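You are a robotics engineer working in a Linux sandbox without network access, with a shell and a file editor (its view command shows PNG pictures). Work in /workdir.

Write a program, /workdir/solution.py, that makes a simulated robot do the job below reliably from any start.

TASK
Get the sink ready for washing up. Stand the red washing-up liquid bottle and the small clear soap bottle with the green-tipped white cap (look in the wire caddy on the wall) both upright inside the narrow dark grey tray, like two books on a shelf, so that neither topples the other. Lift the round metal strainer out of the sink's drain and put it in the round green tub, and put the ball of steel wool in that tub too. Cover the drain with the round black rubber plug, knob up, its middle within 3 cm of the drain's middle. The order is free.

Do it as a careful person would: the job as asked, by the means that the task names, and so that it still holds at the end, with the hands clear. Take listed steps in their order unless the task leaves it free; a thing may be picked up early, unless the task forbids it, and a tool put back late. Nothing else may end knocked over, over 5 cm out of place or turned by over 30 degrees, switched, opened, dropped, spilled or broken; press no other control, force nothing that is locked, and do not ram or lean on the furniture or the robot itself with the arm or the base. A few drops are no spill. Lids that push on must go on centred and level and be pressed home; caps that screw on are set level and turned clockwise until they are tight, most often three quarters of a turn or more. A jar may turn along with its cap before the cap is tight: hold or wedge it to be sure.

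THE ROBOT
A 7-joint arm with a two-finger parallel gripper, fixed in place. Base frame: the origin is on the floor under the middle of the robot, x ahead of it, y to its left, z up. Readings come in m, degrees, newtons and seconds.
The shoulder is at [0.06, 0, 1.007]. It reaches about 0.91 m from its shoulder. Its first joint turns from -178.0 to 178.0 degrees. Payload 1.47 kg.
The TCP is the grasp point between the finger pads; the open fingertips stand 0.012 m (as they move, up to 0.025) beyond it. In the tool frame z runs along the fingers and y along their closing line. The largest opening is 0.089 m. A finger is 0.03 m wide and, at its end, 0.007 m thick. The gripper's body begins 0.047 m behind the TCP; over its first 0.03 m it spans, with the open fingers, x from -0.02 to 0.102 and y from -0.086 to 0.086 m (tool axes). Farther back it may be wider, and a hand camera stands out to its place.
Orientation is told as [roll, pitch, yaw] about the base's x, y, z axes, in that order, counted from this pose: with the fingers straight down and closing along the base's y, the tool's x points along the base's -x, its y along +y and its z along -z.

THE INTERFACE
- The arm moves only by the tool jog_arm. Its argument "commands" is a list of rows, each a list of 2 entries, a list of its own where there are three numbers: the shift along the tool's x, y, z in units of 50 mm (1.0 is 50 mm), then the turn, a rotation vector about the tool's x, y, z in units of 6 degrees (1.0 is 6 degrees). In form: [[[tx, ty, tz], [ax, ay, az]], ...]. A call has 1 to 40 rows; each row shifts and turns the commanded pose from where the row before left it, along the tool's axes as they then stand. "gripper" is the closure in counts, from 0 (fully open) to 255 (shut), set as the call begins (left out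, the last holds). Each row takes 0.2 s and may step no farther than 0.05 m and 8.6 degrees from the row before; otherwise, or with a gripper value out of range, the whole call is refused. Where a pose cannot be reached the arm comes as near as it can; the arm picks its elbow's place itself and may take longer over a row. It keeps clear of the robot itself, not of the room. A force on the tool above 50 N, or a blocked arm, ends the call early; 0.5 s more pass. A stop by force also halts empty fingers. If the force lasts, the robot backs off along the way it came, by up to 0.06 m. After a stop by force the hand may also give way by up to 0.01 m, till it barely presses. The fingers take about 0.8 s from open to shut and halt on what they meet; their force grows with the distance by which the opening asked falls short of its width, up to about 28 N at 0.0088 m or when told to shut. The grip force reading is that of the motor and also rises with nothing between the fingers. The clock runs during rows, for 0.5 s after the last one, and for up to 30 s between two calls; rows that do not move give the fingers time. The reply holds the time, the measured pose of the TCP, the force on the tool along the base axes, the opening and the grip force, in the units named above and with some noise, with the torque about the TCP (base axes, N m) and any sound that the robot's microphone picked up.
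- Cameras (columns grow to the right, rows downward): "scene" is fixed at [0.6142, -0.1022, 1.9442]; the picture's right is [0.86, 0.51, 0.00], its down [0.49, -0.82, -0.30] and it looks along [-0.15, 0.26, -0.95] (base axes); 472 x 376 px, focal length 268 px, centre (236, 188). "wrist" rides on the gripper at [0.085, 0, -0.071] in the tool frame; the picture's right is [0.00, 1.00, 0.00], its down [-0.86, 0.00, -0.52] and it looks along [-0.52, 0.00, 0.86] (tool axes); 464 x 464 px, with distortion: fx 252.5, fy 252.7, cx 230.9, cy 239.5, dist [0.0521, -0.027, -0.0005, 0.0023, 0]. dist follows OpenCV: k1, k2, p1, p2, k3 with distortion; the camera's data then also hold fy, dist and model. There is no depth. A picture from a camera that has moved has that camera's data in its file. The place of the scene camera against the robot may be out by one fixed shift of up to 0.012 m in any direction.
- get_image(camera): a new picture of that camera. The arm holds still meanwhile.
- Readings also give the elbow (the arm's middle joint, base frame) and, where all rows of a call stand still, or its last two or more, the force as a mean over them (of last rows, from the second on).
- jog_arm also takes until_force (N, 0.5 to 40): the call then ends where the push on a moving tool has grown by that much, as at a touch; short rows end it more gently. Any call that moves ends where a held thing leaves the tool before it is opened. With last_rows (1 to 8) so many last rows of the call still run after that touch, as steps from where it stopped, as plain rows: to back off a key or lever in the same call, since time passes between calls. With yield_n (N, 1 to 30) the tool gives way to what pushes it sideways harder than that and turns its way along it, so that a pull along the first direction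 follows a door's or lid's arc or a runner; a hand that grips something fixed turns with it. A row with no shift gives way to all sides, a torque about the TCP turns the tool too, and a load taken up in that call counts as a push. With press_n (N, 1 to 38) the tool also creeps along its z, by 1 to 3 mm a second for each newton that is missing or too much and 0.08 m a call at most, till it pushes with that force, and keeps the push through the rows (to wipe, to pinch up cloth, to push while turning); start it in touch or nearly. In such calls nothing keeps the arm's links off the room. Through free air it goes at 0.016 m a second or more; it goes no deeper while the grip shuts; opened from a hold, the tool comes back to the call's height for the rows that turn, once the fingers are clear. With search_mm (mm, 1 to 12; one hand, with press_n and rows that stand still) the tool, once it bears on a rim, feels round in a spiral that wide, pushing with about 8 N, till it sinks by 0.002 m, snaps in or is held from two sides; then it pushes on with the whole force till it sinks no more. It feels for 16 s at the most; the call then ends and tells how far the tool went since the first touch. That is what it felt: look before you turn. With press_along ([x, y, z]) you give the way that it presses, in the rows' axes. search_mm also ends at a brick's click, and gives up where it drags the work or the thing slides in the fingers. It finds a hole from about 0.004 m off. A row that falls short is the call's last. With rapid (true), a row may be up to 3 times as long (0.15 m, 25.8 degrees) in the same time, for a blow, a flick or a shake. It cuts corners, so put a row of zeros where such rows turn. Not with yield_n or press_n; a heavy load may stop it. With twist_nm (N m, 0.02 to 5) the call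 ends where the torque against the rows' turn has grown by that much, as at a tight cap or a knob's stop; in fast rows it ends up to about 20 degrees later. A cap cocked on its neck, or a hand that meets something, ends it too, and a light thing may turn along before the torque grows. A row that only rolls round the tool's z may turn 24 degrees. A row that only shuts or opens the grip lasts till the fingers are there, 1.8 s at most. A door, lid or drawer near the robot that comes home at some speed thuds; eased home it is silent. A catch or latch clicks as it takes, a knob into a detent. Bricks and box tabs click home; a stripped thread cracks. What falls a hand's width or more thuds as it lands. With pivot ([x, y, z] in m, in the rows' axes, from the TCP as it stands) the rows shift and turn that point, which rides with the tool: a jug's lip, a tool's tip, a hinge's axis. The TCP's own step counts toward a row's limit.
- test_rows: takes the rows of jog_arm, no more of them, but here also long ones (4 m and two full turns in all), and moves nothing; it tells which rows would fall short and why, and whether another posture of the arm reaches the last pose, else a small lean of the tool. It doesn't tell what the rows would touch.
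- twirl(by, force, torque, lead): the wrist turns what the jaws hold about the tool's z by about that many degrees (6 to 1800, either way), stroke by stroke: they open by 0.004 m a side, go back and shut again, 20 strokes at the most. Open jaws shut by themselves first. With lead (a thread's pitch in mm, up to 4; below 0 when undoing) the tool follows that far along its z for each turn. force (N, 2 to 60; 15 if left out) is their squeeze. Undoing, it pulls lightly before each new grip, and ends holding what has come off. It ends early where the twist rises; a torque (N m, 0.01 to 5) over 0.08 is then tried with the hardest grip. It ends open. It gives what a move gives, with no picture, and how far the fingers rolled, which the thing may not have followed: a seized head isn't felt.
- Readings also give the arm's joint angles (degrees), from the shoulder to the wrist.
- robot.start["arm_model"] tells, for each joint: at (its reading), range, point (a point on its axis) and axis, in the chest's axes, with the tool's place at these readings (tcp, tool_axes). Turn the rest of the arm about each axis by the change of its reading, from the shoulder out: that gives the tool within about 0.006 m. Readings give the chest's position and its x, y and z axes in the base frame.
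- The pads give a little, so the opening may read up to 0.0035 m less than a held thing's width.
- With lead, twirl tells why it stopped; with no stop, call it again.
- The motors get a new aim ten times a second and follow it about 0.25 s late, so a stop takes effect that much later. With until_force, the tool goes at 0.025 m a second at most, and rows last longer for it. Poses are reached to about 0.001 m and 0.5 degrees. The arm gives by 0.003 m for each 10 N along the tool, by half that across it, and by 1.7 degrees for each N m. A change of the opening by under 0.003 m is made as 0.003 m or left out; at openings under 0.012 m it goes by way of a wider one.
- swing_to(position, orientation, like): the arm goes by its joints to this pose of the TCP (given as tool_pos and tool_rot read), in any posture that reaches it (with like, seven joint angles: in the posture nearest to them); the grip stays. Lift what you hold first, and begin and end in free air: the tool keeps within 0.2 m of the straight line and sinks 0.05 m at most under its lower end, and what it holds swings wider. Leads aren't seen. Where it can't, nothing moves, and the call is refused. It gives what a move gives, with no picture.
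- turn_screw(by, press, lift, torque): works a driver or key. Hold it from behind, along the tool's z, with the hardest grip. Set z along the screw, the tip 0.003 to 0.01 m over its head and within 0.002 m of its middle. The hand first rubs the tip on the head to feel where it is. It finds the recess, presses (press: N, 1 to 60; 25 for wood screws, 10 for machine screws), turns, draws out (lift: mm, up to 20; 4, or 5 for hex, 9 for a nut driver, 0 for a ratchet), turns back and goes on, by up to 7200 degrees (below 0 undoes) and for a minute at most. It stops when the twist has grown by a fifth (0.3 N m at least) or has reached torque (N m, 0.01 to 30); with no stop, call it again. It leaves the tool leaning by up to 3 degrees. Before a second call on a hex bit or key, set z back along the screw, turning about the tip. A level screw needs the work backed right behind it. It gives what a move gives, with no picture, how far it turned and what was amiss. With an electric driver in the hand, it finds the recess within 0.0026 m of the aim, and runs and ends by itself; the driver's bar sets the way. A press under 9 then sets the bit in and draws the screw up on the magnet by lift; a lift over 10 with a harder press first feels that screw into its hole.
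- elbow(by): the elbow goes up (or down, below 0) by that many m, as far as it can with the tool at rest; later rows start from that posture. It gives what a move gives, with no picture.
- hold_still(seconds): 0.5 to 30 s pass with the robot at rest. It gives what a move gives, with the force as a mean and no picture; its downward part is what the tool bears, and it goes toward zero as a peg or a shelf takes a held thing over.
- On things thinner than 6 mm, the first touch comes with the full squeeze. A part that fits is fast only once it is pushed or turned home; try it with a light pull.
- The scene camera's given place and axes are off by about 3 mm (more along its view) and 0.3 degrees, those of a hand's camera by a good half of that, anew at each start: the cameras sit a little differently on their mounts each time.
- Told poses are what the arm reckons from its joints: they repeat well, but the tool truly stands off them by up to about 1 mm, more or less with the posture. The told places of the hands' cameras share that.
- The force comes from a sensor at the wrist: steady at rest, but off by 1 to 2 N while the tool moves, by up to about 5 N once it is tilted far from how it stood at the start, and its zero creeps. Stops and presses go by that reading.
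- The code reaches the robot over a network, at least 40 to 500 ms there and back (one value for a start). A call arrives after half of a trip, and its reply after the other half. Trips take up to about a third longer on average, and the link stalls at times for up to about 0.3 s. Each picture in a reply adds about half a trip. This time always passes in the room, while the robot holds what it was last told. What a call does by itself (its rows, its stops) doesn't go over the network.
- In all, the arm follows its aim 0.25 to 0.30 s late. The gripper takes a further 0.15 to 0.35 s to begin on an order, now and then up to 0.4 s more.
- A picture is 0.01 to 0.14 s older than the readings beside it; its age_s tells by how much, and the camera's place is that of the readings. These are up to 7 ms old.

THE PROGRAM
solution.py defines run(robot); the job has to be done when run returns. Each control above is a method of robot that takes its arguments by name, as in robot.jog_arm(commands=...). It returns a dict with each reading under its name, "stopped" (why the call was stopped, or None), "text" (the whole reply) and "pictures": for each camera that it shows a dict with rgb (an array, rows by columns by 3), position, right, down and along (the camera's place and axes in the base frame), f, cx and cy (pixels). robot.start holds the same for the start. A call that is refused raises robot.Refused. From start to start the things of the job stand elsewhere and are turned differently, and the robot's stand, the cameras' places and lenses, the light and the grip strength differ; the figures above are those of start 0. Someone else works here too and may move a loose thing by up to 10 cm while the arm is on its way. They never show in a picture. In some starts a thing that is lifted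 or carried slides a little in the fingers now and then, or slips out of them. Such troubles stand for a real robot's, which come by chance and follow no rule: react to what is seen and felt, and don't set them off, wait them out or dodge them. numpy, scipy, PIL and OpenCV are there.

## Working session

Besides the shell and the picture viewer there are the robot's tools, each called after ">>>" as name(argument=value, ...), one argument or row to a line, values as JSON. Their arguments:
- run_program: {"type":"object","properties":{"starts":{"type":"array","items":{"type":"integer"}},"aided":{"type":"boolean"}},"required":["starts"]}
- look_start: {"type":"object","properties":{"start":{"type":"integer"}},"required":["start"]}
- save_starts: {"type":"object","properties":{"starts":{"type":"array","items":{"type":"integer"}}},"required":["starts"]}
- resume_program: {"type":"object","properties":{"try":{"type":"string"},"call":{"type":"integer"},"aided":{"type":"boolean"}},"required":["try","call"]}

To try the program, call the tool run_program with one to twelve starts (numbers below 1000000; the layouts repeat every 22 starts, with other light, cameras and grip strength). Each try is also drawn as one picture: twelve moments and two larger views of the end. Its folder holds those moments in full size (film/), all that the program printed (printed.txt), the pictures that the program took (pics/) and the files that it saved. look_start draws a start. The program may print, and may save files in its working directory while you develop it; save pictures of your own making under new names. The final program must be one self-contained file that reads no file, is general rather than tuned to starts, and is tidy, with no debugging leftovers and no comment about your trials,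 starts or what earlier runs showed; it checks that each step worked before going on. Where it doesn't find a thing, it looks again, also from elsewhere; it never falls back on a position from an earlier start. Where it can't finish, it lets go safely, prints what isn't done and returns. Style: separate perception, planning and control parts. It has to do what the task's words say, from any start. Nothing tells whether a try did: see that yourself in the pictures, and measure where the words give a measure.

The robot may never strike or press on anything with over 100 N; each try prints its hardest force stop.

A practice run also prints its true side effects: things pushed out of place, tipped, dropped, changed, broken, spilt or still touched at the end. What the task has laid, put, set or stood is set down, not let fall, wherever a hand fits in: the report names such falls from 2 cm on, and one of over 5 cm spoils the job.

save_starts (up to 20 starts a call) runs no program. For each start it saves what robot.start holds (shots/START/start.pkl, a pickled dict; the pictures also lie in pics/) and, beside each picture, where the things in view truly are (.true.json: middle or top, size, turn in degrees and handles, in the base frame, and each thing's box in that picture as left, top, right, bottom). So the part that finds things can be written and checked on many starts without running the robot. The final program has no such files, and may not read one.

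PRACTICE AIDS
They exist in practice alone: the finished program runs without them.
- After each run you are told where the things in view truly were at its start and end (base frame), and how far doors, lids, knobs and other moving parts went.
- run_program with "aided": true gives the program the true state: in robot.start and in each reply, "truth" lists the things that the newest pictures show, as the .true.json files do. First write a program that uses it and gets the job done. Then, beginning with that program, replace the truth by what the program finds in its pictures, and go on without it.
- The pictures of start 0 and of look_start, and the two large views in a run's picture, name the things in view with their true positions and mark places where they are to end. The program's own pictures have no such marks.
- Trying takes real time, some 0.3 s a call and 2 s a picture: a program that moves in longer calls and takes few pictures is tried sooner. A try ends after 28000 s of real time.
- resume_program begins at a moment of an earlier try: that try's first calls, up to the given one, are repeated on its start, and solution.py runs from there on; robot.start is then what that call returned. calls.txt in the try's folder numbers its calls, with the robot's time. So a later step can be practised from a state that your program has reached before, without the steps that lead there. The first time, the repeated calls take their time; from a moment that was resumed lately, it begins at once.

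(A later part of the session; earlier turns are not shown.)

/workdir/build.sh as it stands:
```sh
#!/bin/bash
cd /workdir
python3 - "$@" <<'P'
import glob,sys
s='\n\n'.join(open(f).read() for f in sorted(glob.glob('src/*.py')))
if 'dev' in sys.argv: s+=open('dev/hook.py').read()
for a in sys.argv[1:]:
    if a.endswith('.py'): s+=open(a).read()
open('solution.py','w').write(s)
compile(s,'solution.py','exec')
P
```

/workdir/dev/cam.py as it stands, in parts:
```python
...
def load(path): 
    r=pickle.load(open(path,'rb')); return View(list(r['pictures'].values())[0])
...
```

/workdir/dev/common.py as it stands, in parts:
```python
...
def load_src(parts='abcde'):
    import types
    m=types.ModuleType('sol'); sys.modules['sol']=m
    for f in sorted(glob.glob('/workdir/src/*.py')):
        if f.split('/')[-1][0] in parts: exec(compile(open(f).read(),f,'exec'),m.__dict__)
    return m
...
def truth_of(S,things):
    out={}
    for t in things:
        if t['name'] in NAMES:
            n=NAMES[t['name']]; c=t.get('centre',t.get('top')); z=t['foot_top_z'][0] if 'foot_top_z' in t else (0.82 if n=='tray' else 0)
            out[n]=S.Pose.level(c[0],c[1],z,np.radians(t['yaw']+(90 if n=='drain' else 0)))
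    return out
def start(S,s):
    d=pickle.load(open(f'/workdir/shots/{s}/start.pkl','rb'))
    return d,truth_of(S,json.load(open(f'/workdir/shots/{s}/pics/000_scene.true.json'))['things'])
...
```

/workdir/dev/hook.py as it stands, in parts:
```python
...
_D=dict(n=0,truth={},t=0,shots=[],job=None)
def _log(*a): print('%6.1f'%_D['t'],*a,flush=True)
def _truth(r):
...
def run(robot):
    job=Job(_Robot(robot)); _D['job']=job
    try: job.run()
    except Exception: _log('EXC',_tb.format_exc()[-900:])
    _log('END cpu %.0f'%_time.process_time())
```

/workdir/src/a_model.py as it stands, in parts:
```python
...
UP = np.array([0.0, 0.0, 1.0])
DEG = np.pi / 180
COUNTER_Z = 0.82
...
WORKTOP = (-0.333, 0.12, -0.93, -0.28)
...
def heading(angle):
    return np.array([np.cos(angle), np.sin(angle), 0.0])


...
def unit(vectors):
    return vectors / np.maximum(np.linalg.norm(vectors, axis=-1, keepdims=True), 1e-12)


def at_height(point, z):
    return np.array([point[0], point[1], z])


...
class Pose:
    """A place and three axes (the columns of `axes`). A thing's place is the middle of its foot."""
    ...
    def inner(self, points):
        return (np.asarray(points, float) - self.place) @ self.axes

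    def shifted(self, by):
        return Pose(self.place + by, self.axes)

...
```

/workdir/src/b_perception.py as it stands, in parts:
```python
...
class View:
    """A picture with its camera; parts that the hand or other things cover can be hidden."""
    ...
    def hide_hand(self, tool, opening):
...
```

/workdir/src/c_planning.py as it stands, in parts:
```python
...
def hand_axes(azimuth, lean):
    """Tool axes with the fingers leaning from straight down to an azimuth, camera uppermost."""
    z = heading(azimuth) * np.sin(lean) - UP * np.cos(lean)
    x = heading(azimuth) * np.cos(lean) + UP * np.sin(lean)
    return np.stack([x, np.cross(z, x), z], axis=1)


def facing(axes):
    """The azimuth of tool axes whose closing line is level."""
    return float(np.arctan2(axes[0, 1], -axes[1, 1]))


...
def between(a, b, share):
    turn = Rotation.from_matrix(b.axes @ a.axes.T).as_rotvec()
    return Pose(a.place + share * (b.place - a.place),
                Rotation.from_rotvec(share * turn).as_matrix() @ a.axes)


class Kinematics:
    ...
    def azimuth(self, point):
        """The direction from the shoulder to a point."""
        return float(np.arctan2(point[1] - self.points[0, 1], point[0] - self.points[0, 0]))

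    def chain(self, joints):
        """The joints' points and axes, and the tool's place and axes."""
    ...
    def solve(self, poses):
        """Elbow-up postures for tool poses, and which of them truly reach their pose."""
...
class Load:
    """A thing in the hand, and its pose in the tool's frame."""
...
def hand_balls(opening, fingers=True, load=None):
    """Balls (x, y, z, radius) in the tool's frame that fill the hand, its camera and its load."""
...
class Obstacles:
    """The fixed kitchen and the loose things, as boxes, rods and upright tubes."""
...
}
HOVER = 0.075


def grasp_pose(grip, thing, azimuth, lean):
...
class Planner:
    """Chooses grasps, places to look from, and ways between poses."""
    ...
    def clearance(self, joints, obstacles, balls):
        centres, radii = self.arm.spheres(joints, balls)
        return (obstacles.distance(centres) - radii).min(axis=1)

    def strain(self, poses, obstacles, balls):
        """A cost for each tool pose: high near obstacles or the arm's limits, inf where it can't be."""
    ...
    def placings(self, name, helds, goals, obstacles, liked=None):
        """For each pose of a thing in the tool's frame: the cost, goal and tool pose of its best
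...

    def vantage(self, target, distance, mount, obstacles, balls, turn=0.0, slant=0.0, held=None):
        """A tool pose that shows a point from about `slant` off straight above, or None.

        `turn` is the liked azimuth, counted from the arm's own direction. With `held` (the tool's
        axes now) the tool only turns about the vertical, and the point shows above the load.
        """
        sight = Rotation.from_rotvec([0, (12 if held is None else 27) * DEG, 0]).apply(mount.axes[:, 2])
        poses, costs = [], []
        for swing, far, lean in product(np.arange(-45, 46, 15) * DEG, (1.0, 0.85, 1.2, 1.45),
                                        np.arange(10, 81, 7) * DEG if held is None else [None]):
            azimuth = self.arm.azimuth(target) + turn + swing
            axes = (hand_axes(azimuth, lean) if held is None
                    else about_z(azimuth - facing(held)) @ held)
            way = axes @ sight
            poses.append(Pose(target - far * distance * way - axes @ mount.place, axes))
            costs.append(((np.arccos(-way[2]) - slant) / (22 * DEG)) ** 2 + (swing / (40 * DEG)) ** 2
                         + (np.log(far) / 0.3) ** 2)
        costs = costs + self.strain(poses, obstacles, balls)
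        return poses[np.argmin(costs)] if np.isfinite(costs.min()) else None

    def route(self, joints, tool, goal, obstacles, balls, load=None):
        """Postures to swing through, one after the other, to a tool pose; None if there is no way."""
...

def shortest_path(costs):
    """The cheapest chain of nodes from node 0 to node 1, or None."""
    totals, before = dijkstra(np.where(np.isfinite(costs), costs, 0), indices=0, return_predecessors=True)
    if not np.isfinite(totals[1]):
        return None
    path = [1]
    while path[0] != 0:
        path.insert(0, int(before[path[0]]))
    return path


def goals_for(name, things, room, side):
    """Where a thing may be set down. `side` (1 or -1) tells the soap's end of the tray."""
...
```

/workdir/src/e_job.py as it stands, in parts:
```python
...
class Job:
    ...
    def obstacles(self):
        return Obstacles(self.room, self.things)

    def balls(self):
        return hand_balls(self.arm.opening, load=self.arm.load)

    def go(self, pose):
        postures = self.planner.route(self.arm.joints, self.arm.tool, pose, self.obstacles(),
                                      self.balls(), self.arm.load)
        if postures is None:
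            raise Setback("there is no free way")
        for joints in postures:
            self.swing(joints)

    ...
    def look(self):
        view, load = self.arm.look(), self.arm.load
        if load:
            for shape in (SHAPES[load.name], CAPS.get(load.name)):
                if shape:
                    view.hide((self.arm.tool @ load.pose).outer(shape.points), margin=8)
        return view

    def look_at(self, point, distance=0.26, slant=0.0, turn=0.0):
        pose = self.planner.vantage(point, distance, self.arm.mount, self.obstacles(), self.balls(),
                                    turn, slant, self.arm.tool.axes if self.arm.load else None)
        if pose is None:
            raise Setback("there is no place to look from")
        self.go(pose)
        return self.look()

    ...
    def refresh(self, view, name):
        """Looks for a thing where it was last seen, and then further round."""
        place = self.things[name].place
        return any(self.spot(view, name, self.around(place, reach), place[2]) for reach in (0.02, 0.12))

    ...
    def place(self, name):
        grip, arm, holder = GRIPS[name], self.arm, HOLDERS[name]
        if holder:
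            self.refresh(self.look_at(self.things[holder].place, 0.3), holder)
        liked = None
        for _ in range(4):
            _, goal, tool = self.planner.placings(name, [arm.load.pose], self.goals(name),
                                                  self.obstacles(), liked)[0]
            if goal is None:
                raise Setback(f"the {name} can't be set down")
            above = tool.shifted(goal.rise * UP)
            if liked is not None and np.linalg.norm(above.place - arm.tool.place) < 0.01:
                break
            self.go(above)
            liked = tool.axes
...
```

>>> run_program(
  starts=[1],
  aided=true,
)

```text
start 1: the program ran to its end; ended at 53 s after 27 calls; force stops 0; side effects: dish soap/cap is still touched; picture: runs/006_start1/film.png
truly, at the start (base frame, m): washing-up liquid bottle middle [0.358, -0.505, 0.921], turned 10.0 degrees; door tray top [0.536, -0.378, 0.824], turned 99.0 degrees; dish soap bottle middle [0.795, 0.1, 0.995], turned -90.0 degrees; drain strainer middle [0.597, 0.047, 0.629], turned -90.0 degrees; small plastic tub middle [0.384, -0.685, 0.852], turned -33.0 degrees; steel scourer middle [0.55, -0.61, 0.835], turned -90.0 degrees; sink plug middle [0.354, -0.348, 0.835], turned -67.0 degrees; plug hole top [0.597, 0.047, 0.654], turned -90.0 degrees; cap of the red washing-up liquid bottle middle [0.358, -0.505, 1.018], turned 10.0 degrees; rubber band end middle [0.679, -0.184, 0.985]; storage tray middle [0.536, -0.378, 0.861], turned 99.0 degrees; swivel spout middle [0.676, -0.157, 0.958], turned to 41.0 degrees (shut 41.0, open 0.0); rubber band middle [0.716, -0.12, 1.026]; rubber band middle [0.719, -0.117, 1.025]; rubber band middle [0.724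, -0.113, 1.025]; rubber band middle [0.727, -0.11, 1.025]
truly, at the end (base frame, m): washing-up liquid bottle middle [0.358, -0.505, 0.921], turned 10.0 degrees; door tray top [0.536, -0.378, 0.824], turned 99.0 degrees; dish soap bottle middle [0.444, -0.148, 0.902], turned -176.0 degrees; drain strainer middle [0.597, 0.047, 0.629], turned -90.0 degrees; small plastic tub middle [0.384, -0.685, 0.852], turned -33.0 degrees; steel scourer middle [0.55, -0.61, 0.835], turned -90.0 degrees; sink plug middle [0.354, -0.348, 0.835], turned -67.0 degrees; plug hole top [0.597, 0.047, 0.654], turned -90.0 degrees; soap bottle cap middle [0.444, -0.148, 0.958], turned -176.0 degrees; swivel spout middle [0.676, -0.157, 0.958], turned to 41.0 degrees (shut 41.0, open 0.0); storage tray middle [0.536, -0.378, 0.861], turned 99.0 degrees; mixer lever middle [0.75, -0.09, 1.071], turned to -0.0 degrees (shut 0.0, open 24.0); cap of the red washing-up liquid bottle middle [0.358, -0.505, 1.018], turned 10.0 degrees; wire utensil holder middle [0.722, -0.422, 0.935], turned -90.0 degrees; microfibre towel middle [0.78, -0.227, 1.189], its own corners [[0.793, -0.171, 1.033], [0.794, -0.28, 1.072], [0.768, -0.268, 1.079], [0.767, -0.197, 1.063]], 6% lying open
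truly, parts that move: swivel spout turns from 41 (shut) to 0 (open) degrees: 41 at the start, 41 to 41 on the way, 41 at the end; mixer lever turns from 0 (shut) to 24 (open) degrees: -0 at the start, -0 to -0 on the way, -0 at the end; filter tap knob turns from 0 (shut) to 90 (open) degrees: -0 at the start, -0 to -0 on the way, -0 at the end; hot-cold swing of the mixer lever turns from 41 (shut) to -41 (open) degrees: 41 at the start, 41 to 41 on the way, 41 at the end
   0.0     find tray 0.45 sup 0.87 vis 1.00 err -13.6 0.5 0.0 yaw 0.9
   0.0     find tub 0.45 sup 1.00 vis 1.00 err -9.1 0.4 0.0
   0.0     find plug 0.45 sup 0.98 vis 1.00 err -13.9 1.6 0.5
   0.0     find red 0.45 sup 0.85 vis 0.59 err -11.8 -0.5 0.5 yaw -2.6
   5.2   pic 1 find_kitchen/look_at
   7.1   pic 2 find_kitchen/look_at
   9.5   pic 3 find_kitchen/find_drain/look_at
   9.5     find strainer 0.02 sup 1.00 vis 1.00 err -0.6 -0.7 0.0
   9.5 room err 1.4 0.3 0.0 yaw 0.1
  11.2   pic 4 find_soap/look_at
  11.2     find soap 0.09 sup 1.00 vis 1.00 err 2.0 -0.6 -0.5 yaw -90.0
  13.3   pic 5 find_soap/look_at
  13.3     find soap 0.09 sup 1.00 vis 1.00 err 1.1 -1.2 -0.5 yaw -90.0
  16.1   pic 6 find_soap/look_at
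  16.1     find soap 0.09 sup 1.00 vis 1.00 err 1.6 -0.2 -0.5 yaw -90.0
  16.1 soap err 1.6 -0.2 -0.5 yaw -2.0
  20.7   pic 7 survey/look_at
  20.7     find tray 0.04 sup 0.53 vis 0.84 err -1.3 -0.3 0.0 yaw 0.6
  20.7     find tub 0.04 sup 0.80 vis 1.00 err 0.5 0.9 0.0
  20.7     find plug 0.04 sup 0.95 vis 1.00 err 0.2 -1.6 0.5
  20.7     find red 0.04 sup 0.97 vis 0.80 err 0.3 -1.1 0.5 yaw 3.3
  20.7     find wool 0.45 sup 0.65 vis 1.00 err 0.5 1.6 0.0
  20.7 order ('soap', 'red', 'wool', 'strainer', 'plug') 1 cpu 3.8
  28.5    jog_arm [0.3761, -0.425, 1.1263] w 0.064 F [0.1, 0.6, -0.2]  
  32.7   pic 8 pick
  32.7     find soap 0.04 sup 1.00 vis 1.00 err 1.3 -0.7 -0.5 yaw -90.0
  43.9    jog_arm [0.7899, 0.097, 1.0619] w 0.0304 F [-0.2, 0.5, -0.4]  
  47.6 picked soap cpu 0.3
  52.4   pic 9 place/look_at
  52.4     find tray 0.04 sup 0.51 vis 0.76 err -0.2 -3.5 0.0 yaw 0.6
  52.4 SETBACK in place there is no free way
  52.4 EXC Traceback (most recent call last):
  File "solution.py", line 1352, in run
    try: job.run()
         ~~~~~~~^^
  File "solution.py", line 1287, in run
    self.place(name)
    ~~~~~~~~~~^^^^^^
  File "solution.py", line 1335, in _g
    try: r=f(self,*a,**k)
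           ~^^^^^^^^^^^^^
  File "solution.py", line 1262, in place
    self.go(above)
    ~~~~~~~^^^^^^^
  File "solution.py", line 1113, in go
    raise Setback("there is no free way")
<run_path>.Setback: there is no free way

  52.4 END cpu 12
```

```bash
cd /workdir; cat > dev/mv.py <<'E'
import pickle,sys,cv2,numpy as np,glob
# usage: mv.py run cols scale numbers...
d=glob.glob('/workdir/runs/%s*'%sys.argv[1])[0]; cols,sc=int(sys.argv[2]),float(sys.argv[3])
ns=[]
for a in sys.argv[4:]:
    if '-' in a: x,y=a.split('-'); ns+=range(int(x),int(y)+1)
    else: ns.append(int(a))
ims=[]
for n in ns:
    try: r=pickle.load(open(f'{d}/v{n:03d}.pkl','rb'))
    except FileNotFoundError: continue
    im=np.zeros((464,472,3),np.uint8); a=r['picture']['rgb'][:,:,::-1]; im[:a.shape[0],:a.shape[1]]=a
    im=cv2.resize(im,None,fx=sc,fy=sc,interpolation=cv2.INTER_CUBIC if sc>1 else cv2.INTER_AREA); cv2.putText(im,'%d %s'%(n,r['tag'][-28:]),(5,16),0,0.5,(0,255,255),1); ims.append(im)
while len(ims)%cols: ims.append(ims[0]*0)
cv2.imwrite('/workdir/view/a.png',np.vstack([np.hstack(ims[i:i+cols]) for i in range(0,len(ims),cols)]))
E
python3 dev/mv.py 006 3 1 1-9
cat >> dev/common.py <<'E'
def shot(S,run,n):
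    d=glob.glob('/workdir/runs/%s*'%run)[0]
    r=pickle.load(open(f'{d}/v{n:03d}.pkl','rb')) if isinstance(n,int) else pickle.load(open(n,'rb'))
    return unpack(S,r)
def unpack(S,r):
    r['tool']=S.Pose(*r['tool']); r['room']=r['room'] and S.Pose(*r['room']); r['things']={k:S.Pose(*p) for k,p in r['things'].items()}
    r['load']=r['load'] and S.Load(r['load'][0],S.Pose(*r['load'][1:3]))
    v=S.View(r['picture'])
    if 'dist' in r['picture']: v.hide_hand(r['tool'],r['opening'])
    r['view']=v
    r['T']=truth_of(S,r['truth'] or [])
    return r
E
cd dev; cat > t8.py <<'E'
from common import *
S=load_src('abc')
d,T=start(S,1); P=S.Planner(d); r=shot(S,'006',9); ob=S.Obstacles(r['room'],r['things'])
c,g,tool=P.placings('soap',[r['load'].pose],S.goals_for('soap',r['things'],r['room'],1),ob)[0]
above=tool.shifted(g.rise*S.UP); balls=S.hand_balls(r['opening'],load=r['load'])
q,ok=P.arm.solve([r['tool'],above]); print(np.degrees(q),ok,P.clearance(q,ob,balls),r['tool'].place,above.place)
n=[0]; f=P.leg_risk
def lr(*a): 
    x=f(*a); n[0]+=1; return x
P.leg_risk=lr
t=time.time(); print(P.route(q[0],r['tool'],above,ob,balls,r['load']),n,time.time()-t)
E
python3 t8.py
```

```text
[[ -13.5755  -23.261     9.6617  150.7372  -59.6617   46.214   105.5785]
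 [ -55.1218    9.7684    3.477   104.8614   52.125    66.9761 -103.3346]] [ True  True] [0.0471 0.014 ] [ 0.4413 -0.1429  0.9678] [ 0.5203 -0.332   1.0369]
None [543] 3.7886128425598145
```

View /workdir/view/a.png

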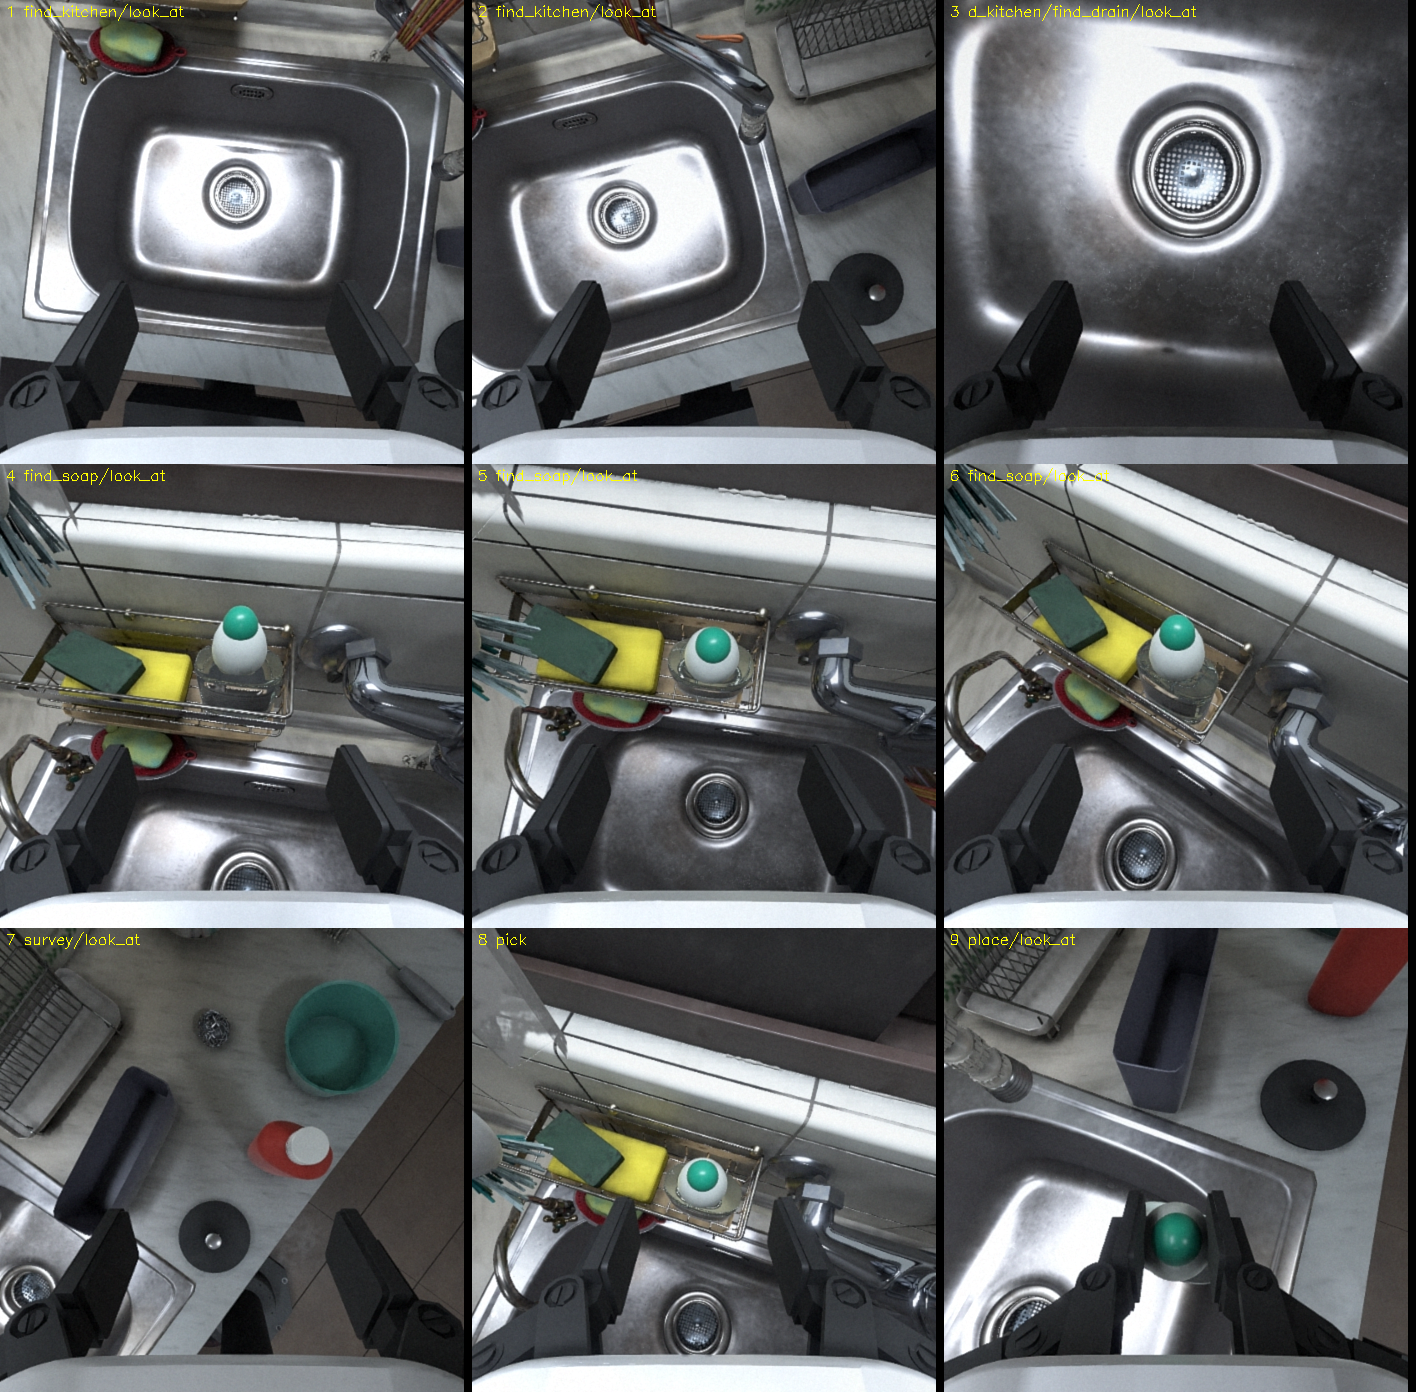

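```bash
cd /workdir; python3 - <<'E'
p='/workdir/src/c_planning.py'; s=open(p).read()
a=s.index("    def vantage("); b=s.index("def shortest_path")
s=s[:a]+'''    def vantage(self, target, distance, mount, obstacles, balls, slant=0.0, turn=0.0):
        """A tool pose that shows a point from about `slant` off straight above, or None.

        `turn` is the liked azimuth, counted from the arm's own direction.
        """
        sight = Rotation.from_rotvec([0, 10 * DEG, 0]).apply(mount.axes[:, 2])
        poses, costs = [], []
        for swing, far, lean in product(np.arange(-45, 46, 15) * DEG, (1.0, 0.85, 1.2, 1.45),
                                        np.arange(10, 81, 7) * DEG):
            axes = hand_axes(self.arm.azimuth(target) + turn + swing, lean)
            way = axes @ sight
            poses.append(Pose(target - far * distance * way - axes @ mount.place, axes))
            costs.append(((np.arccos(-way[2]) - slant) / (22 * DEG)) ** 2 + (swing / (40 * DEG)) ** 2
                         + (np.log(far) / 0.3) ** 2)
        costs = costs + self.strain(poses, obstacles, balls)
        return poses[np.argmin(costs)] if np.isfinite(costs.min()) else None

    def standoff(self, above, obstacles, balls):
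        """A pose short of `above` from which the camera sees past the load to the place below."""
        back = -heading(facing(above.axes))
        options = list(product((0.07, 0.05, 0.09, 0.03), (0.03, 0.06, 0.1)))
        poses = [above.shifted(far * back + rise * UP) for far, rise in options]
        costs = self.strain(poses, obstacles, balls) + [((far - 0.07) / 0.03) ** 2 + 5 * rise
                                                        for far, rise in options]
        return poses[np.argmin(costs)] if np.isfinite(costs.min()) else above

    def route(self, joints, tool, goal, obstacles, balls, load=None):
        """Postures to swing through, one after the other, to a tool pose; None if there is no way."""
        aside = np.cross(UP, unit(goal.place - tool.place + 1e-6))
        top = max(tool.place[2], goal.place[2])
        stops = [end.shifted(rise * UP - back * heading(self.arm.azimuth(end.place)))
                 for end in (tool, goal) for rise, back in product((0, 0.04, 0.09, 0.16, 0.24), (0, 0.08))
                 if rise or back]
        for share, shift, z in product((0.25, 0.5, 0.75), (-0.12, 0, 0.12), (0.98, 1.08, 1.18, top)):
            middle = between(tool, goal, share)
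            stops.append(Pose(at_height(middle.place + shift * aside, z), middle.axes))
        postures, reached = self.arm.solve([goal] + stops)
        if not reached[0]:
            return None
        reached[1:] &= self.clearance(postures[1:], obstacles, balls) > 0.02
        nodes = np.vstack([joints, postures[reached]])
        least_gap = min(0.01, self.clearance(nodes[:2], obstacles, balls).min() - 0.003)

        def leg_costs(legs, count=None):
            a, b = nodes[np.transpose(legs)]
            count = count or 6 + int(np.abs(b - a).max() / (2.5 * DEG))
            return self.leg_costs(a, b, count, obstacles, balls, load, least_gap)

        if leg_costs([(0, 1)])[0] < joint_travel(nodes[0], nodes[1]) + 2 * LEG_COST:
            return nodes[1:2]
        legs = np.transpose(np.triu_indices(len(nodes), 1))
        costs, checked = np.full((len(nodes),) * 2, np.inf), set()
        costs[tuple(legs.T)] = leg_costs(legs, 3)
        while path := shortest_path(costs):
            fresh = [leg for leg in map(tuple, np.sort([path[:-1], path[1:]], axis=0).T) if leg not in checked]
            if not fresh:
                return nodes[path[1:]]
            checked.update(fresh)
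            costs[tuple(np.transpose(fresh))] = leg_costs(fresh)
        return None

    def leg_costs(self, a, b, count, obstacles, balls, load, least_gap):
        """What swings between postures cost in travel, near misses, and tilting or baring a load."""
        joints = np.linspace(a, b, count)
        once, again = np.unique(joints.reshape(-1, 7).round(6), axis=0, return_inverse=True)
        again = again.reshape(count, -1)
        gap = self.clearance(once, obstacles, balls)[again]
        places, axes = (values[again] for values in self.arm.chain(once)[2:])
        risk = 60 * np.maximum(1 - gap / 0.04, 0) ** 2
        if load:
            ups = axes[..., 2, :]
            wobble = np.linalg.norm(ups - np.linspace(ups[0], ups[-1], count), axis=-1)
            overhang = WORKTOP[0] + 0.06 - obstacles.room.inner(places)[..., 0]
            risk += 2 * (wobble / (5 * DEG)) ** 2 + 150 * np.maximum(overhang, 0)
            risk += 15 * np.maximum(places[..., 2] - COUNTER_Z - 0.1, 0)
        steps = np.linalg.norm(np.diff(places, axis=0), axis=-1) + 0.002
        costs = LEG_COST + joint_travel(a, b) + np.sum(steps * (risk[1:] + risk[:-1]) / 2, axis=0)
        sinks = places[..., 2].min(axis=0) < places[[0, -1], :, 2].min(axis=0) - 0.04
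        return np.where(sinks | (gap.min(axis=0) < least_gap), np.inf, costs)


def joint_travel(a, b):
    return np.linalg.norm((a - b) * [2, 2, 1, 1.5, 0.5, 0.7, 0.4], axis=-1)


'''+s[b:]
s=s.replace('''    totals, before = dijkstra(np.where(np.isfinite(costs), costs, 0), indices=0, return_predecessors=True)''','''    totals, before = dijkstra(np.where(np.isfinite(costs), costs, 0), directed=False, indices=0,
                              return_predecessors=True)''')
s=s.replace("HOVER = 0.075\n","HOVER = 0.075\nLEG_COST = 0.5\n")
open(p,'w').write(s)
p='/workdir/src/e_job.py'; s=open(p).read()
s=s.replace('''self.obstacles(), self.balls(),
                                    turn, slant, self.arm.tool.axes if self.arm.load else None)''','''self.obstacles(), self.balls(),
                                    slant, turn)''')
s=s.replace('''        if holder:
            self.refresh(self.look_at(self.things[holder].place, 0.3), holder)
        liked = None
        for _ in range(4):
''','''        liked = None
        for _ in range(4):
''')
s=s.replace('''            self.go(above)
            liked''','''            if holder and liked is None:
                self.go(self.planner.standoff(above, self.obstacles(), self.balls()))
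                self.refresh(self.look(), holder)
            self.go(above)
            liked''')
open(p,'w').write(s)
p='/workdir/dev/hook.py'; s=open(p).read()
s=s.replace("def _log(*a): print('%6.1f'%_D['t'],*a,flush=True)","_F=open('log.txt','w')\ndef _log(*a): print('%6.1f'%_D['t'],*a,flush=True,file=_F)")
s=s.replace("_log('EXC',_tb.format_exc()[-900:])","_log('EXC',_tb.format_exc()[-700:]); print('EXC',_tb.format_exc()[-120:])")
open(p,'w').write(s)
E
cd dev; sed -i 's/^n=\[0\].*//; /^def lr/,/^P.leg_risk/d; s/,n,time/,time/' t8.py; python3 t8.py; cd ..; ./build.sh dev
```

```text
[[ -13.5755  -23.261     9.6617  150.7372  -59.6617   46.214   105.5785]
 [ -55.1218    9.7684    3.477   104.8614   52.125    66.9761 -103.3346]] [ True  True] [0.0471 0.014 ] [ 0.4413 -0.1429  0.9678] [ 0.5203 -0.332   1.0369]
[[-0.2928 -0.3072  0.1292  2.0696 -0.6202  0.7502  0.937 ]
 [-0.3511 -0.2604 -0.0022  2.0962  0.008   0.4686 -0.0172]
 [-0.5055 -0.0709 -0.0292  1.8362  0.6682  0.7593 -0.9675]
 [-0.9621  0.1705  0.0607  1.8302  0.9098  1.169  -1.8035]] 0.3113672733306885
```

>>> run_program(
  starts=[0,1,3,10],
  aided=true,
)

```text
start 0: the program ran to its end; ended at 48 s after 25 calls; force stops 0; side effects: dish soap/cap is still touched; picture: runs/007_start0/film.png
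truly, at the start (base frame, m): washing-up liquid bottle middle [0.597, -0.158, 0.921], turned 51.0 degrees; door tray top [0.648, 0.053, 0.824], turned -58.0 degrees; dish soap bottle middle [0.497, 0.647, 0.995], turned -84.0 degrees; drain strainer middle [0.389, 0.456, 0.629], turned -45.0 degrees; small plastic tub middle [0.772, -0.182, 0.852], turned -46.0 degrees; steel scourer middle [0.82, -0.042, 0.835], turned -45.0 degrees; sink plug middle [0.514, -0.056, 0.835], turned -74.0 degrees; plug hole top [0.389, 0.456, 0.654], turned -45.0 degrees; cap of the red washing-up liquid bottle middle [0.597, -0.158, 1.018], turned 51.0 degrees; storage tray middle [0.648, 0.053, 0.861], turned -58.0 degrees
truly, at the end (base frame, m): washing-up liquid bottle middle [0.597, -0.158, 0.921], turned 51.0 degrees; door tray top [0.648, 0.053, 0.824], turned -58.0 degrees; dish soap bottle middle [0.496, 0.646, 1.068], turned -84.0 degrees; drain strainer middle [0.389, 0.456, 0.629], turned -45.0 degrees; small plastic tub middle [0.772, -0.182, 0.852], turned -46.0 degrees; steel scourer middle [0.82, -0.042, 0.835], turned -45.0 degrees; sink plug middle [0.514, -0.056, 0.835], turned -74.0 degrees; plug hole top [0.389, 0.456, 0.654], turned -45.0 degrees; soap bottle cap middle [0.495, 0.646, 1.125], turned -84.0 degrees; dish brush middle [0.4, 0.669, 1.222], turned -45.0 degrees; scouring pad middle [0.4, 0.737, 0.98]; dish sponge middle [0.419, 0.718, 0.958]; mixer lever middle [0.594, 0.468, 1.071], turned to -0.0 degrees (shut 0.0, open 24.0); drip tray middle [0.443, 0.693, 0.922], turned -45.0 degrees; rubber band middle [0.59, 0.422, 1.026]; net sponge middle [0.38, 0.705, 0.846]
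truly, parts that move: mixer lever turns from 0 (shut) to 24 (open) degrees: -0 at the start, -0 to -0 on the way, -0 at the end; swivel spout turns from 41 (shut) to 0 (open) degrees: 41 at the start, 41 to 41 on the way, 41 at the end; hot-cold swing of the mixer lever turns from 41 (shut) to -41 (open) degrees: 41 at the start, 41 to 41 on the way, 41 at the end
EXC File "solution.py", line 1131, in go
    raise Setback("there is no free way")
<run_path>.Setback: there is no free way

start 1: the program ran to its end; ended at 173 s after 94 calls; force stops 0; side effects: none; picture: runs/007_start1/film.png
truly, at the start (base frame, m): washing-up liquid bottle middle [0.358, -0.505, 0.921], turned 10.0 degrees; door tray top [0.536, -0.378, 0.824], turned 99.0 degrees; dish soap bottle middle [0.795, 0.1, 0.995], turned -90.0 degrees; drain strainer middle [0.597, 0.047, 0.629], turned -90.0 degrees; small plastic tub middle [0.384, -0.685, 0.852], turned -33.0 degrees; steel scourer middle [0.55, -0.61, 0.835], turned -90.0 degrees; sink plug middle [0.354, -0.348, 0.835], turned -67.0 degrees; plug hole top [0.597, 0.047, 0.654], turned -90.0 degrees; cap of the red washing-up liquid bottle middle [0.358, -0.505, 1.018], turned 10.0 degrees; rubber band end middle [0.679, -0.184, 0.985]; storage tray middle [0.536, -0.378, 0.861], turned 99.0 degrees; swivel spout middle [0.676, -0.157, 0.958], turned to 41.0 degrees (shut 41.0, open 0.0); rubber band middle [0.716, -0.12, 1.026]; rubber band middle [0.719, -0.117, 1.025]; rubber band middle [0.724, -0.113, 1.025]; rubber band middle [0.727, -0.11, 1.025]
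truly, at the end (base frame, m): washing-up liquid bottle middle [0.523, -0.335, 0.925], turned 101.0 degrees; door tray top [0.536, -0.378, 0.824], turned 99.0 degrees; dish soap bottle middle [0.545, -0.427, 0.875], turned 102.0 degrees; drain strainer middle [0.597, 0.047, 0.629], turned -90.0 degrees; small plastic tub middle [0.401, -0.685, 0.852], turned -34.0 degrees; steel scourer middle [0.421, -0.692, 0.839], turned -115.0 degrees; sink plug middle [0.354, -0.348, 0.835], turned -67.0 degrees; plug hole top [0.597, 0.047, 0.654], turned -90.0 degrees; silicone scrubber middle [0.767, 0.22, 0.835], turned -90.0 degrees; soap dish middle [0.767, 0.231, 0.83], turned -90.0 degrees; net sponge middle [0.767, 0.23, 0.846]; filter tap knob middle [0.718, 0.291, 0.856], turned to -0.0 degrees (shut 0.0, open 90.0); drip tray middle [0.804, 0.176, 0.922], turned -90.0 degrees; swivel spout middle [0.676, -0.157, 0.958], turned to 41.0 degrees (shut 41.0, open 0.0); dish sponge middle [0.804, 0.211, 0.958]; scouring pad middle [0.804, 0.238, 0.98]
truly, parts that move: swivel spout turns from 41 (shut) to 0 (open) degrees: 41 at the start, 41 to 41 on the way, 41 at the end; mixer lever turns from 0 (shut) to 24 (open) degrees: -0 at the start, -0 to -0 on the way, -0 at the end; filter tap knob turns from 0 (shut) to 90 (open) degrees: -0 at the start, -0 to -0 on the way, -0 at the end
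solution.py:537: RuntimeWarning: invalid value encountered in divide
  grain = (gx + 1j * gy) ** 2 / (gx ** 2 + gy ** 2 + 0.02 ** 2)
EXC ngers met something on the way to the {name}")
<run_path>.Setback: the fingers met something on the way to the strainer

start 3: the program ran to its end; ended at 52 s after 25 calls; force stops 0; side effects: dish soap/cap is still touched; picture: runs/007_start3/film.png
truly, at the start (base frame, m): washing-up liquid bottle middle [0.28, -0.569, 0.921], turned -32.0 degrees; door tray top [0.51, -0.423, 0.824], turned -93.0 degrees; dish soap bottle middle [0.757, 0.039, 0.995], turned 1.0 degrees; drain strainer middle [0.547, -0.003, 0.629], turned -90.0 degrees; small plastic tub middle [0.291, -0.721, 0.852], turned 0.0 degrees; steel scourer middle [0.476, -0.702, 0.835], turned 0.0 degrees; sink plug middle [0.28, -0.402, 0.835], turned 80.0 degrees; plug hole top [0.547, -0.003, 0.654], turned -90.0 degrees; cap of the red washing-up liquid bottle middle [0.28, -0.569, 1.018], turned -32.0 degrees
truly, at the end (base frame, m): washing-up liquid bottle middle [0.28, -0.569, 0.921], turned -32.0 degrees; door tray top [0.51, -0.423, 0.824], turned -93.0 degrees; dish soap bottle middle [0.757, 0.039, 1.069], turned 1.0 degrees; drain strainer middle [0.547, -0.003, 0.629], turned -90.0 degrees; small plastic tub middle [0.291, -0.721, 0.852], turned 0.0 degrees; steel scourer middle [0.476, -0.702, 0.835], turned 0.0 degrees; sink plug middle [0.28, -0.402, 0.835], turned 80.0 degrees; plug hole top [0.547, -0.003, 0.654], turned -90.0 degrees; soap bottle cap middle [0.757, 0.039, 1.125], turned 1.0 degrees; dish brush middle [0.706, 0.139, 1.222], turned -90.0 degrees; mixer lever middle [0.7, -0.14, 1.071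], turned to -0.0 degrees (shut 0.0, open 24.0); dish sponge middle [0.754, 0.161, 0.958]; scouring pad middle [0.754, 0.188, 0.98]; drip tray middle [0.754, 0.126, 0.922], turned -90.0 degrees; rubber band middle [0.666, -0.17, 1.026]; microfibre towel middle [0.73, -0.277, 1.189], its own corners [[0.743, -0.221, 1.033], [0.744, -0.33, 1.072], [0.718, -0.318, 1.079], [0.717, -0.247, 1.063]], 6% lying open
truly, parts that move: mixer lever turns from 0 (shut) to 24 (open) degrees: -0 at the start, -0 to -0 on the way, -0 at the end; swivel spout turns from 41 (shut) to 0 (open) degrees: 41 at the start, 41 to 41 on the way, 41 at the end; filter tap knob turns from 0 (shut) to 90 (open) degrees: -0 at the start, -0 to -0 on the way, -0 at the end; hot-cold swing of the mixer lever turns from 41 (shut) to -41 (open) degrees: 41 at the start, 41 to 41 on the way, 41 at the end
EXC File "solution.py", line 1131, in go
    raise Setback("there is no free way")
<run_path>.Setback: there is no free way

start 10: the program ran to its end; ended at 47 s after 25 calls; force stops 0; side effects: dish soap/cap is still touched; picture: runs/007_start10/film.png
truly, at the start (base frame, m): washing-up liquid bottle middle [0.292, -0.423, 0.921], turned 1.0 degrees; door tray top [0.527, -0.318, 0.824], turned -88.0 degrees; dish soap bottle middle [0.754, 0.181, 0.995], turned -16.0 degrees; drain strainer middle [0.547, 0.147, 0.629], turned -90.0 degrees; small plastic tub middle [0.29, -0.576, 0.852], turned 154.0 degrees; steel scourer middle [0.492, -0.619, 0.835], turned 95.0 degrees; sink plug middle [0.265, -0.287, 0.835], turned 94.0 degrees; plug hole top [0.547, 0.147, 0.654], turned -90.0 degrees; rubber band middle [0.666, -0.02, 1.026]; rubber band middle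 [0.669, -0.017, 1.025]; rubber band middle [0.674, -0.013, 1.025]; rubber band middle [0.677, -0.01, 1.025]; mixer lever middle [0.7, 0.01, 1.071], turned to -0.0 degrees (shut 0.0, open 24.0); rubber band middle [0.68, -0.007, 1.025]; rubber band end middle [0.629, -0.084, 0.985]; rubber band middle [0.683, -0.005, 1.024]
truly, at the end (base frame, m): washing-up liquid bottle middle [0.292, -0.423, 0.921], turned 1.0 degrees; door tray top [0.527, -0.318, 0.824], turned -88.0 degrees; dish soap bottle middle [0.754, 0.18, 1.068], turned -16.0 degrees; drain strainer middle [0.547, 0.147, 0.629], turned -90.0 degrees; small plastic tub middle [0.29, -0.576, 0.852], turned 154.0 degrees; steel scourer middle [0.492, -0.619, 0.835], turned 95.0 degrees; sink plug middle [0.265, -0.287, 0.835], turned 94.0 degrees; plug hole top [0.547, 0.147, 0.654], turned -90.0 degrees; soap bottle cap middle [0.754, 0.18, 1.125], turned -16.0 degrees; dish brush middle [0.706, 0.289, 1.222], turned -90.0 degrees; hot-cold swing of the mixer lever middle [0.71, 0.019, 1.051], turned to 41.0 degrees (shut 41.0, open -41.0); mixer lever middle [0.7, 0.01, 1.071], turned to -0.0 degrees (shut 0.0, open 24.0); dish sponge middle [0.754, 0.311, 0.958]; scouring pad middle [0.754, 0.338, 0.98]; drip tray middle [0.754, 0.276, 0.922], turned -90.0 degrees; microfibre towel middle [0.73, -0.127, 1.189], its own corners [[0.743, -0.071, 1.033], [0.744, -0.18, 1.072], [0.718, -0.168, 1.079], [0.717, -0.097, 1.063]], 6% lying open
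truly, parts that move: mixer lever turns from 0 (shut) to 24 (open) degrees: -0 at the start, -0 to -0 on the way, -0 at the end; swivel spout turns from 41 (shut) to 0 (open) degrees: 41 at the start, 41 to 41 on the way, 41 at the end; hot-cold swing of the mixer lever turns from 41 (shut) to -41 (open) degrees: 41 at the start, 41 to 41 on the way, 41 at the end; filter tap knob turns from 0 (shut) to 90 (open) degrees: -0 at the start, -0 to -0 on the way, -0 at the end
EXC File "solution.py", line 1131, in go
    raise Setback("there is no free way")
<run_path>.Setback: there is no free way
```

```bash
cd /workdir/runs; ls; cat 008*/log.txt | cut -c1-170
```

```text
003_start1
004_start3
005_start1
006_start1
007_start0
007_start1
007_start10
007_start3cat: '008*/log.txt': No such file or directory
```

```bash
cd /workdir/runs; sed -n '22,200p' 007_start1/log.txt | cut -c1-190; grep -h "soap err\|room err\|order" 007*/log.txt; cd ..; python3 dev/mv.py 007_start1 4 0.9 9-28
```

```text
  20.4     find wool 0.45 sup 0.72 vis 1.00 err -2.2 1.7 -0.0
  20.4 order ('soap', 'red', 'wool', 'strainer', 'plug') -1 cpu 4.1
  27.6    jog_arm [0.4221, -0.4486, 1.1286] w 0.064 F [0.4, 0.5, -0.2]  
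  32.8   pic 8 pick
  32.8     find soap 0.04 sup 1.00 vis 1.00 err 1.1 0.1 -0.5 yaw -90.0
  42.9    jog_arm [0.7917, 0.0951, 1.0607] w 0.0307 F [-0.5, 0.4, 0.2]  
  46.7 picked soap cpu 0.3
  55.1   pic 9 place
  55.1     find tray 0.04 sup 0.97 vis 0.40 err -0.8 -0.6 0.0 yaw 0.5
  56.7   pic 10 place
  56.7     find tray 0.04 sup 0.00 vis 0.29 err -26.7 11.1 -0.0 yaw 85.2
  56.7     find tray 0.24 sup 0.22 vis 0.47 err -70.9 33.2 -0.0 yaw -78.7
  69.2    jog_arm [0.5476, -0.4225, 0.9413] w 0.0307 F [0.3, 0.3, 0.3]  stopped in row 11: the force on the tool changed by as much as was asked; the commanded pose now lies on the row's lin
  71.7    jog_arm [0.5475, -0.4224, 0.9413] w 0.0515 F [0.2, 0.4, -0.2]  
  74.0   pic 11 place
  74.0     find soap 0.04 sup 1.00 vis 1.00 err -1.3 -2.5 0.5 yaw 78.0
  74.0 placed soap cpu 0.5
  76.8    jog_arm [0.5471, -0.4222, 1.0166] w 0.0697 F [0.5, 0.2, -0.2]  
  79.2   pic 12 pick
  79.2     find red 0.04 sup 0.73 vis 0.82 err -0.5 -1.8 0.5 yaw 0.8
  90.2    jog_arm [0.3573, -0.5029, 1.0369] w 0.0299 F [0.0, 0.1, 0.0]  
  92.1 picked red cpu 0.4
  95.0   pic 13 place
  95.0     find tray 0.04 sup 0.68 vis 0.92 err -0.8 1.0 -0.0 yaw 1.0
  97.3   pic 14 place
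  97.3   pic 15 place
  97.3     find tray 0.04 sup 0.75 vis 0.54 err -1.2 0.8 -0.0 yaw 0.9
 110.8    jog_arm [0.5243, -0.3332, 1.041] w 0.0299 F [0.2, 0.2, 0.4]  stopped in row 10: the force on the tool changed by as much as was asked; the commanded pose now lies on the row's line
 113.3    jog_arm [0.5243, -0.3332, 1.041] w 0.0551 F [0.2, 0.2, 0.0]  
 115.7   pic 16 place
 115.7     find red 0.04 sup 0.73 vis 0.83 err 1.2 -1.1 0.5 yaw -2.2
 115.7 placed red cpu 0.5
 118.5    jog_arm [0.5236, -0.3327, 1.1162] w 0.0824 F [0.5, 0.6, 0.0]  
 121.2   pic 17 pick
 121.2     find wool 0.04 sup 0.72 vis 1.00 err -1.0 -1.6 -0.0
 131.6    jog_arm [0.5463, -0.6064, 0.8504] w 0.0463 F [0.0, 0.3, -0.1]  
 134.7 picked wool cpu 0.4
 136.1   pic 18 place
 136.1     find tub 0.04 sup 0.89 vis 0.82 err 0.5 -0.0 0.0
 137.7   pic 19 place
 137.7     find tub 0.04 sup 0.75 vis 0.68 err 0.7 -1.5 -0.0
 145.8    TRUTH tub [0.387, -0.686, 0.852] -> [0.392, -0.686, 0.857] yaw -34.0 -34.0 tilt 5
 145.8    jog_arm [0.4152, -0.6882, 0.8588] w 0.0463 F [-0.2, 0.0, 1.1]  stopped in row 10: the force on the tool changed by as much as was asked; the commanded pose now lies on the row's li
 148.0    TRUTH tub [0.392, -0.686, 0.857] -> [0.401, -0.685, 0.852] yaw -34.0 -34.0 tilt 0
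 148.0    TRUTH wool [0.415, -0.693, 0.843] -> [0.421, -0.692, 0.839] yaw -114.0 -116.0 tilt 0
 148.0    jog_arm [0.4153, -0.6882, 0.8588] w 0.058 F [0.0, 0.1, 0.2]  
 150.3   pic 20 place
 150.3     find wool 0.04 sup 0.42 vis 1.00 err 0.2 -0.6 1.0
 150.3 placed wool cpu 0.3
 152.9    jog_arm [0.4146, -0.6884, 0.9334] w 0.032 F [0.0, 0.6, -0.2]  
 160.0   pic 21 pick
 160.0     find strainer 0.04 sup 0.83 vis 1.00 err 16.2 5.1 0.0
 161.6   pic 22 pick
 161.6     find strainer 0.04 sup 0.77 vis 1.00 err 16.2 -13.9 0.0
 163.0   pic 23 pick
 163.0     find strainer 0.04 sup 0.81 vis 1.00 err 2.2 0.1 0.0
 165.4   pic 24 pick
 165.4     find strainer 0.04 sup 0.81 vis 1.00 err 10.2 -5.9 0.0
 171.9    jog_arm [0.6042, 0.0402, 0.6611] w 0.032 F [-0.5, 0.4, 0.8]  stopped in row 4: the force on the tool changed by as much as was asked; the commanded pose now lies on the row's line,
 173.4 SETBACK in pick the fingers met something on the way to the strainer
 173.4 EXC Traceback (most recent call last):
  File "solution.py", line 1372, in run
    try: job.run()
         ~~~~~~~^^
  File "solution.py", line 1305, in run
    self.pick(name)
    ~~~~~~~~~^^^^^^
  File "solution.py", line 1355, in _g
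    try: r=f(self,*a,**k)
           ~^^^^^^^^^^^^^
  File "solution.py", line 1257, in pick
    raise Setback(f"the fingers met something on the way to the {name}")
<run_path>.Setback: the fingers met something on the way to the strainer

 173.4 END cpu 11
   9.3 room err -2.8 1.2 0.0 yaw -0.1
  16.0 soap err -2.3 3.8 -0.5 yaw -4.0
  21.2 order ('soap', 'wool', 'red', 'strainer', 'plug') -1 cpu 4.1
   9.4 room err 0.2 0.1 0.0 yaw 4.3
  16.2 soap err 1.8 0.0 -0.5 yaw -2.0
  20.4 order ('soap', 'red', 'wool', 'strainer', 'plug') -1 cpu 4.1
  10.4 room err 0.3 -1.1 0.0 yaw -0.0
  17.2 soap err 0.5 -1.7 -0.5 yaw -4.0
  21.8 order ('soap', 'red', 'wool', 'strainer', 'plug') -1 cpu 4.0
  10.0 room err 2.8 2.1 0.0 yaw 0.2
  18.3 soap err 0.8 1.0 -0.5 yaw -1.0
  23.2 order ('soap', 'red', 'wool', 'strainer', 'plug') -1 cpu 3.8
```

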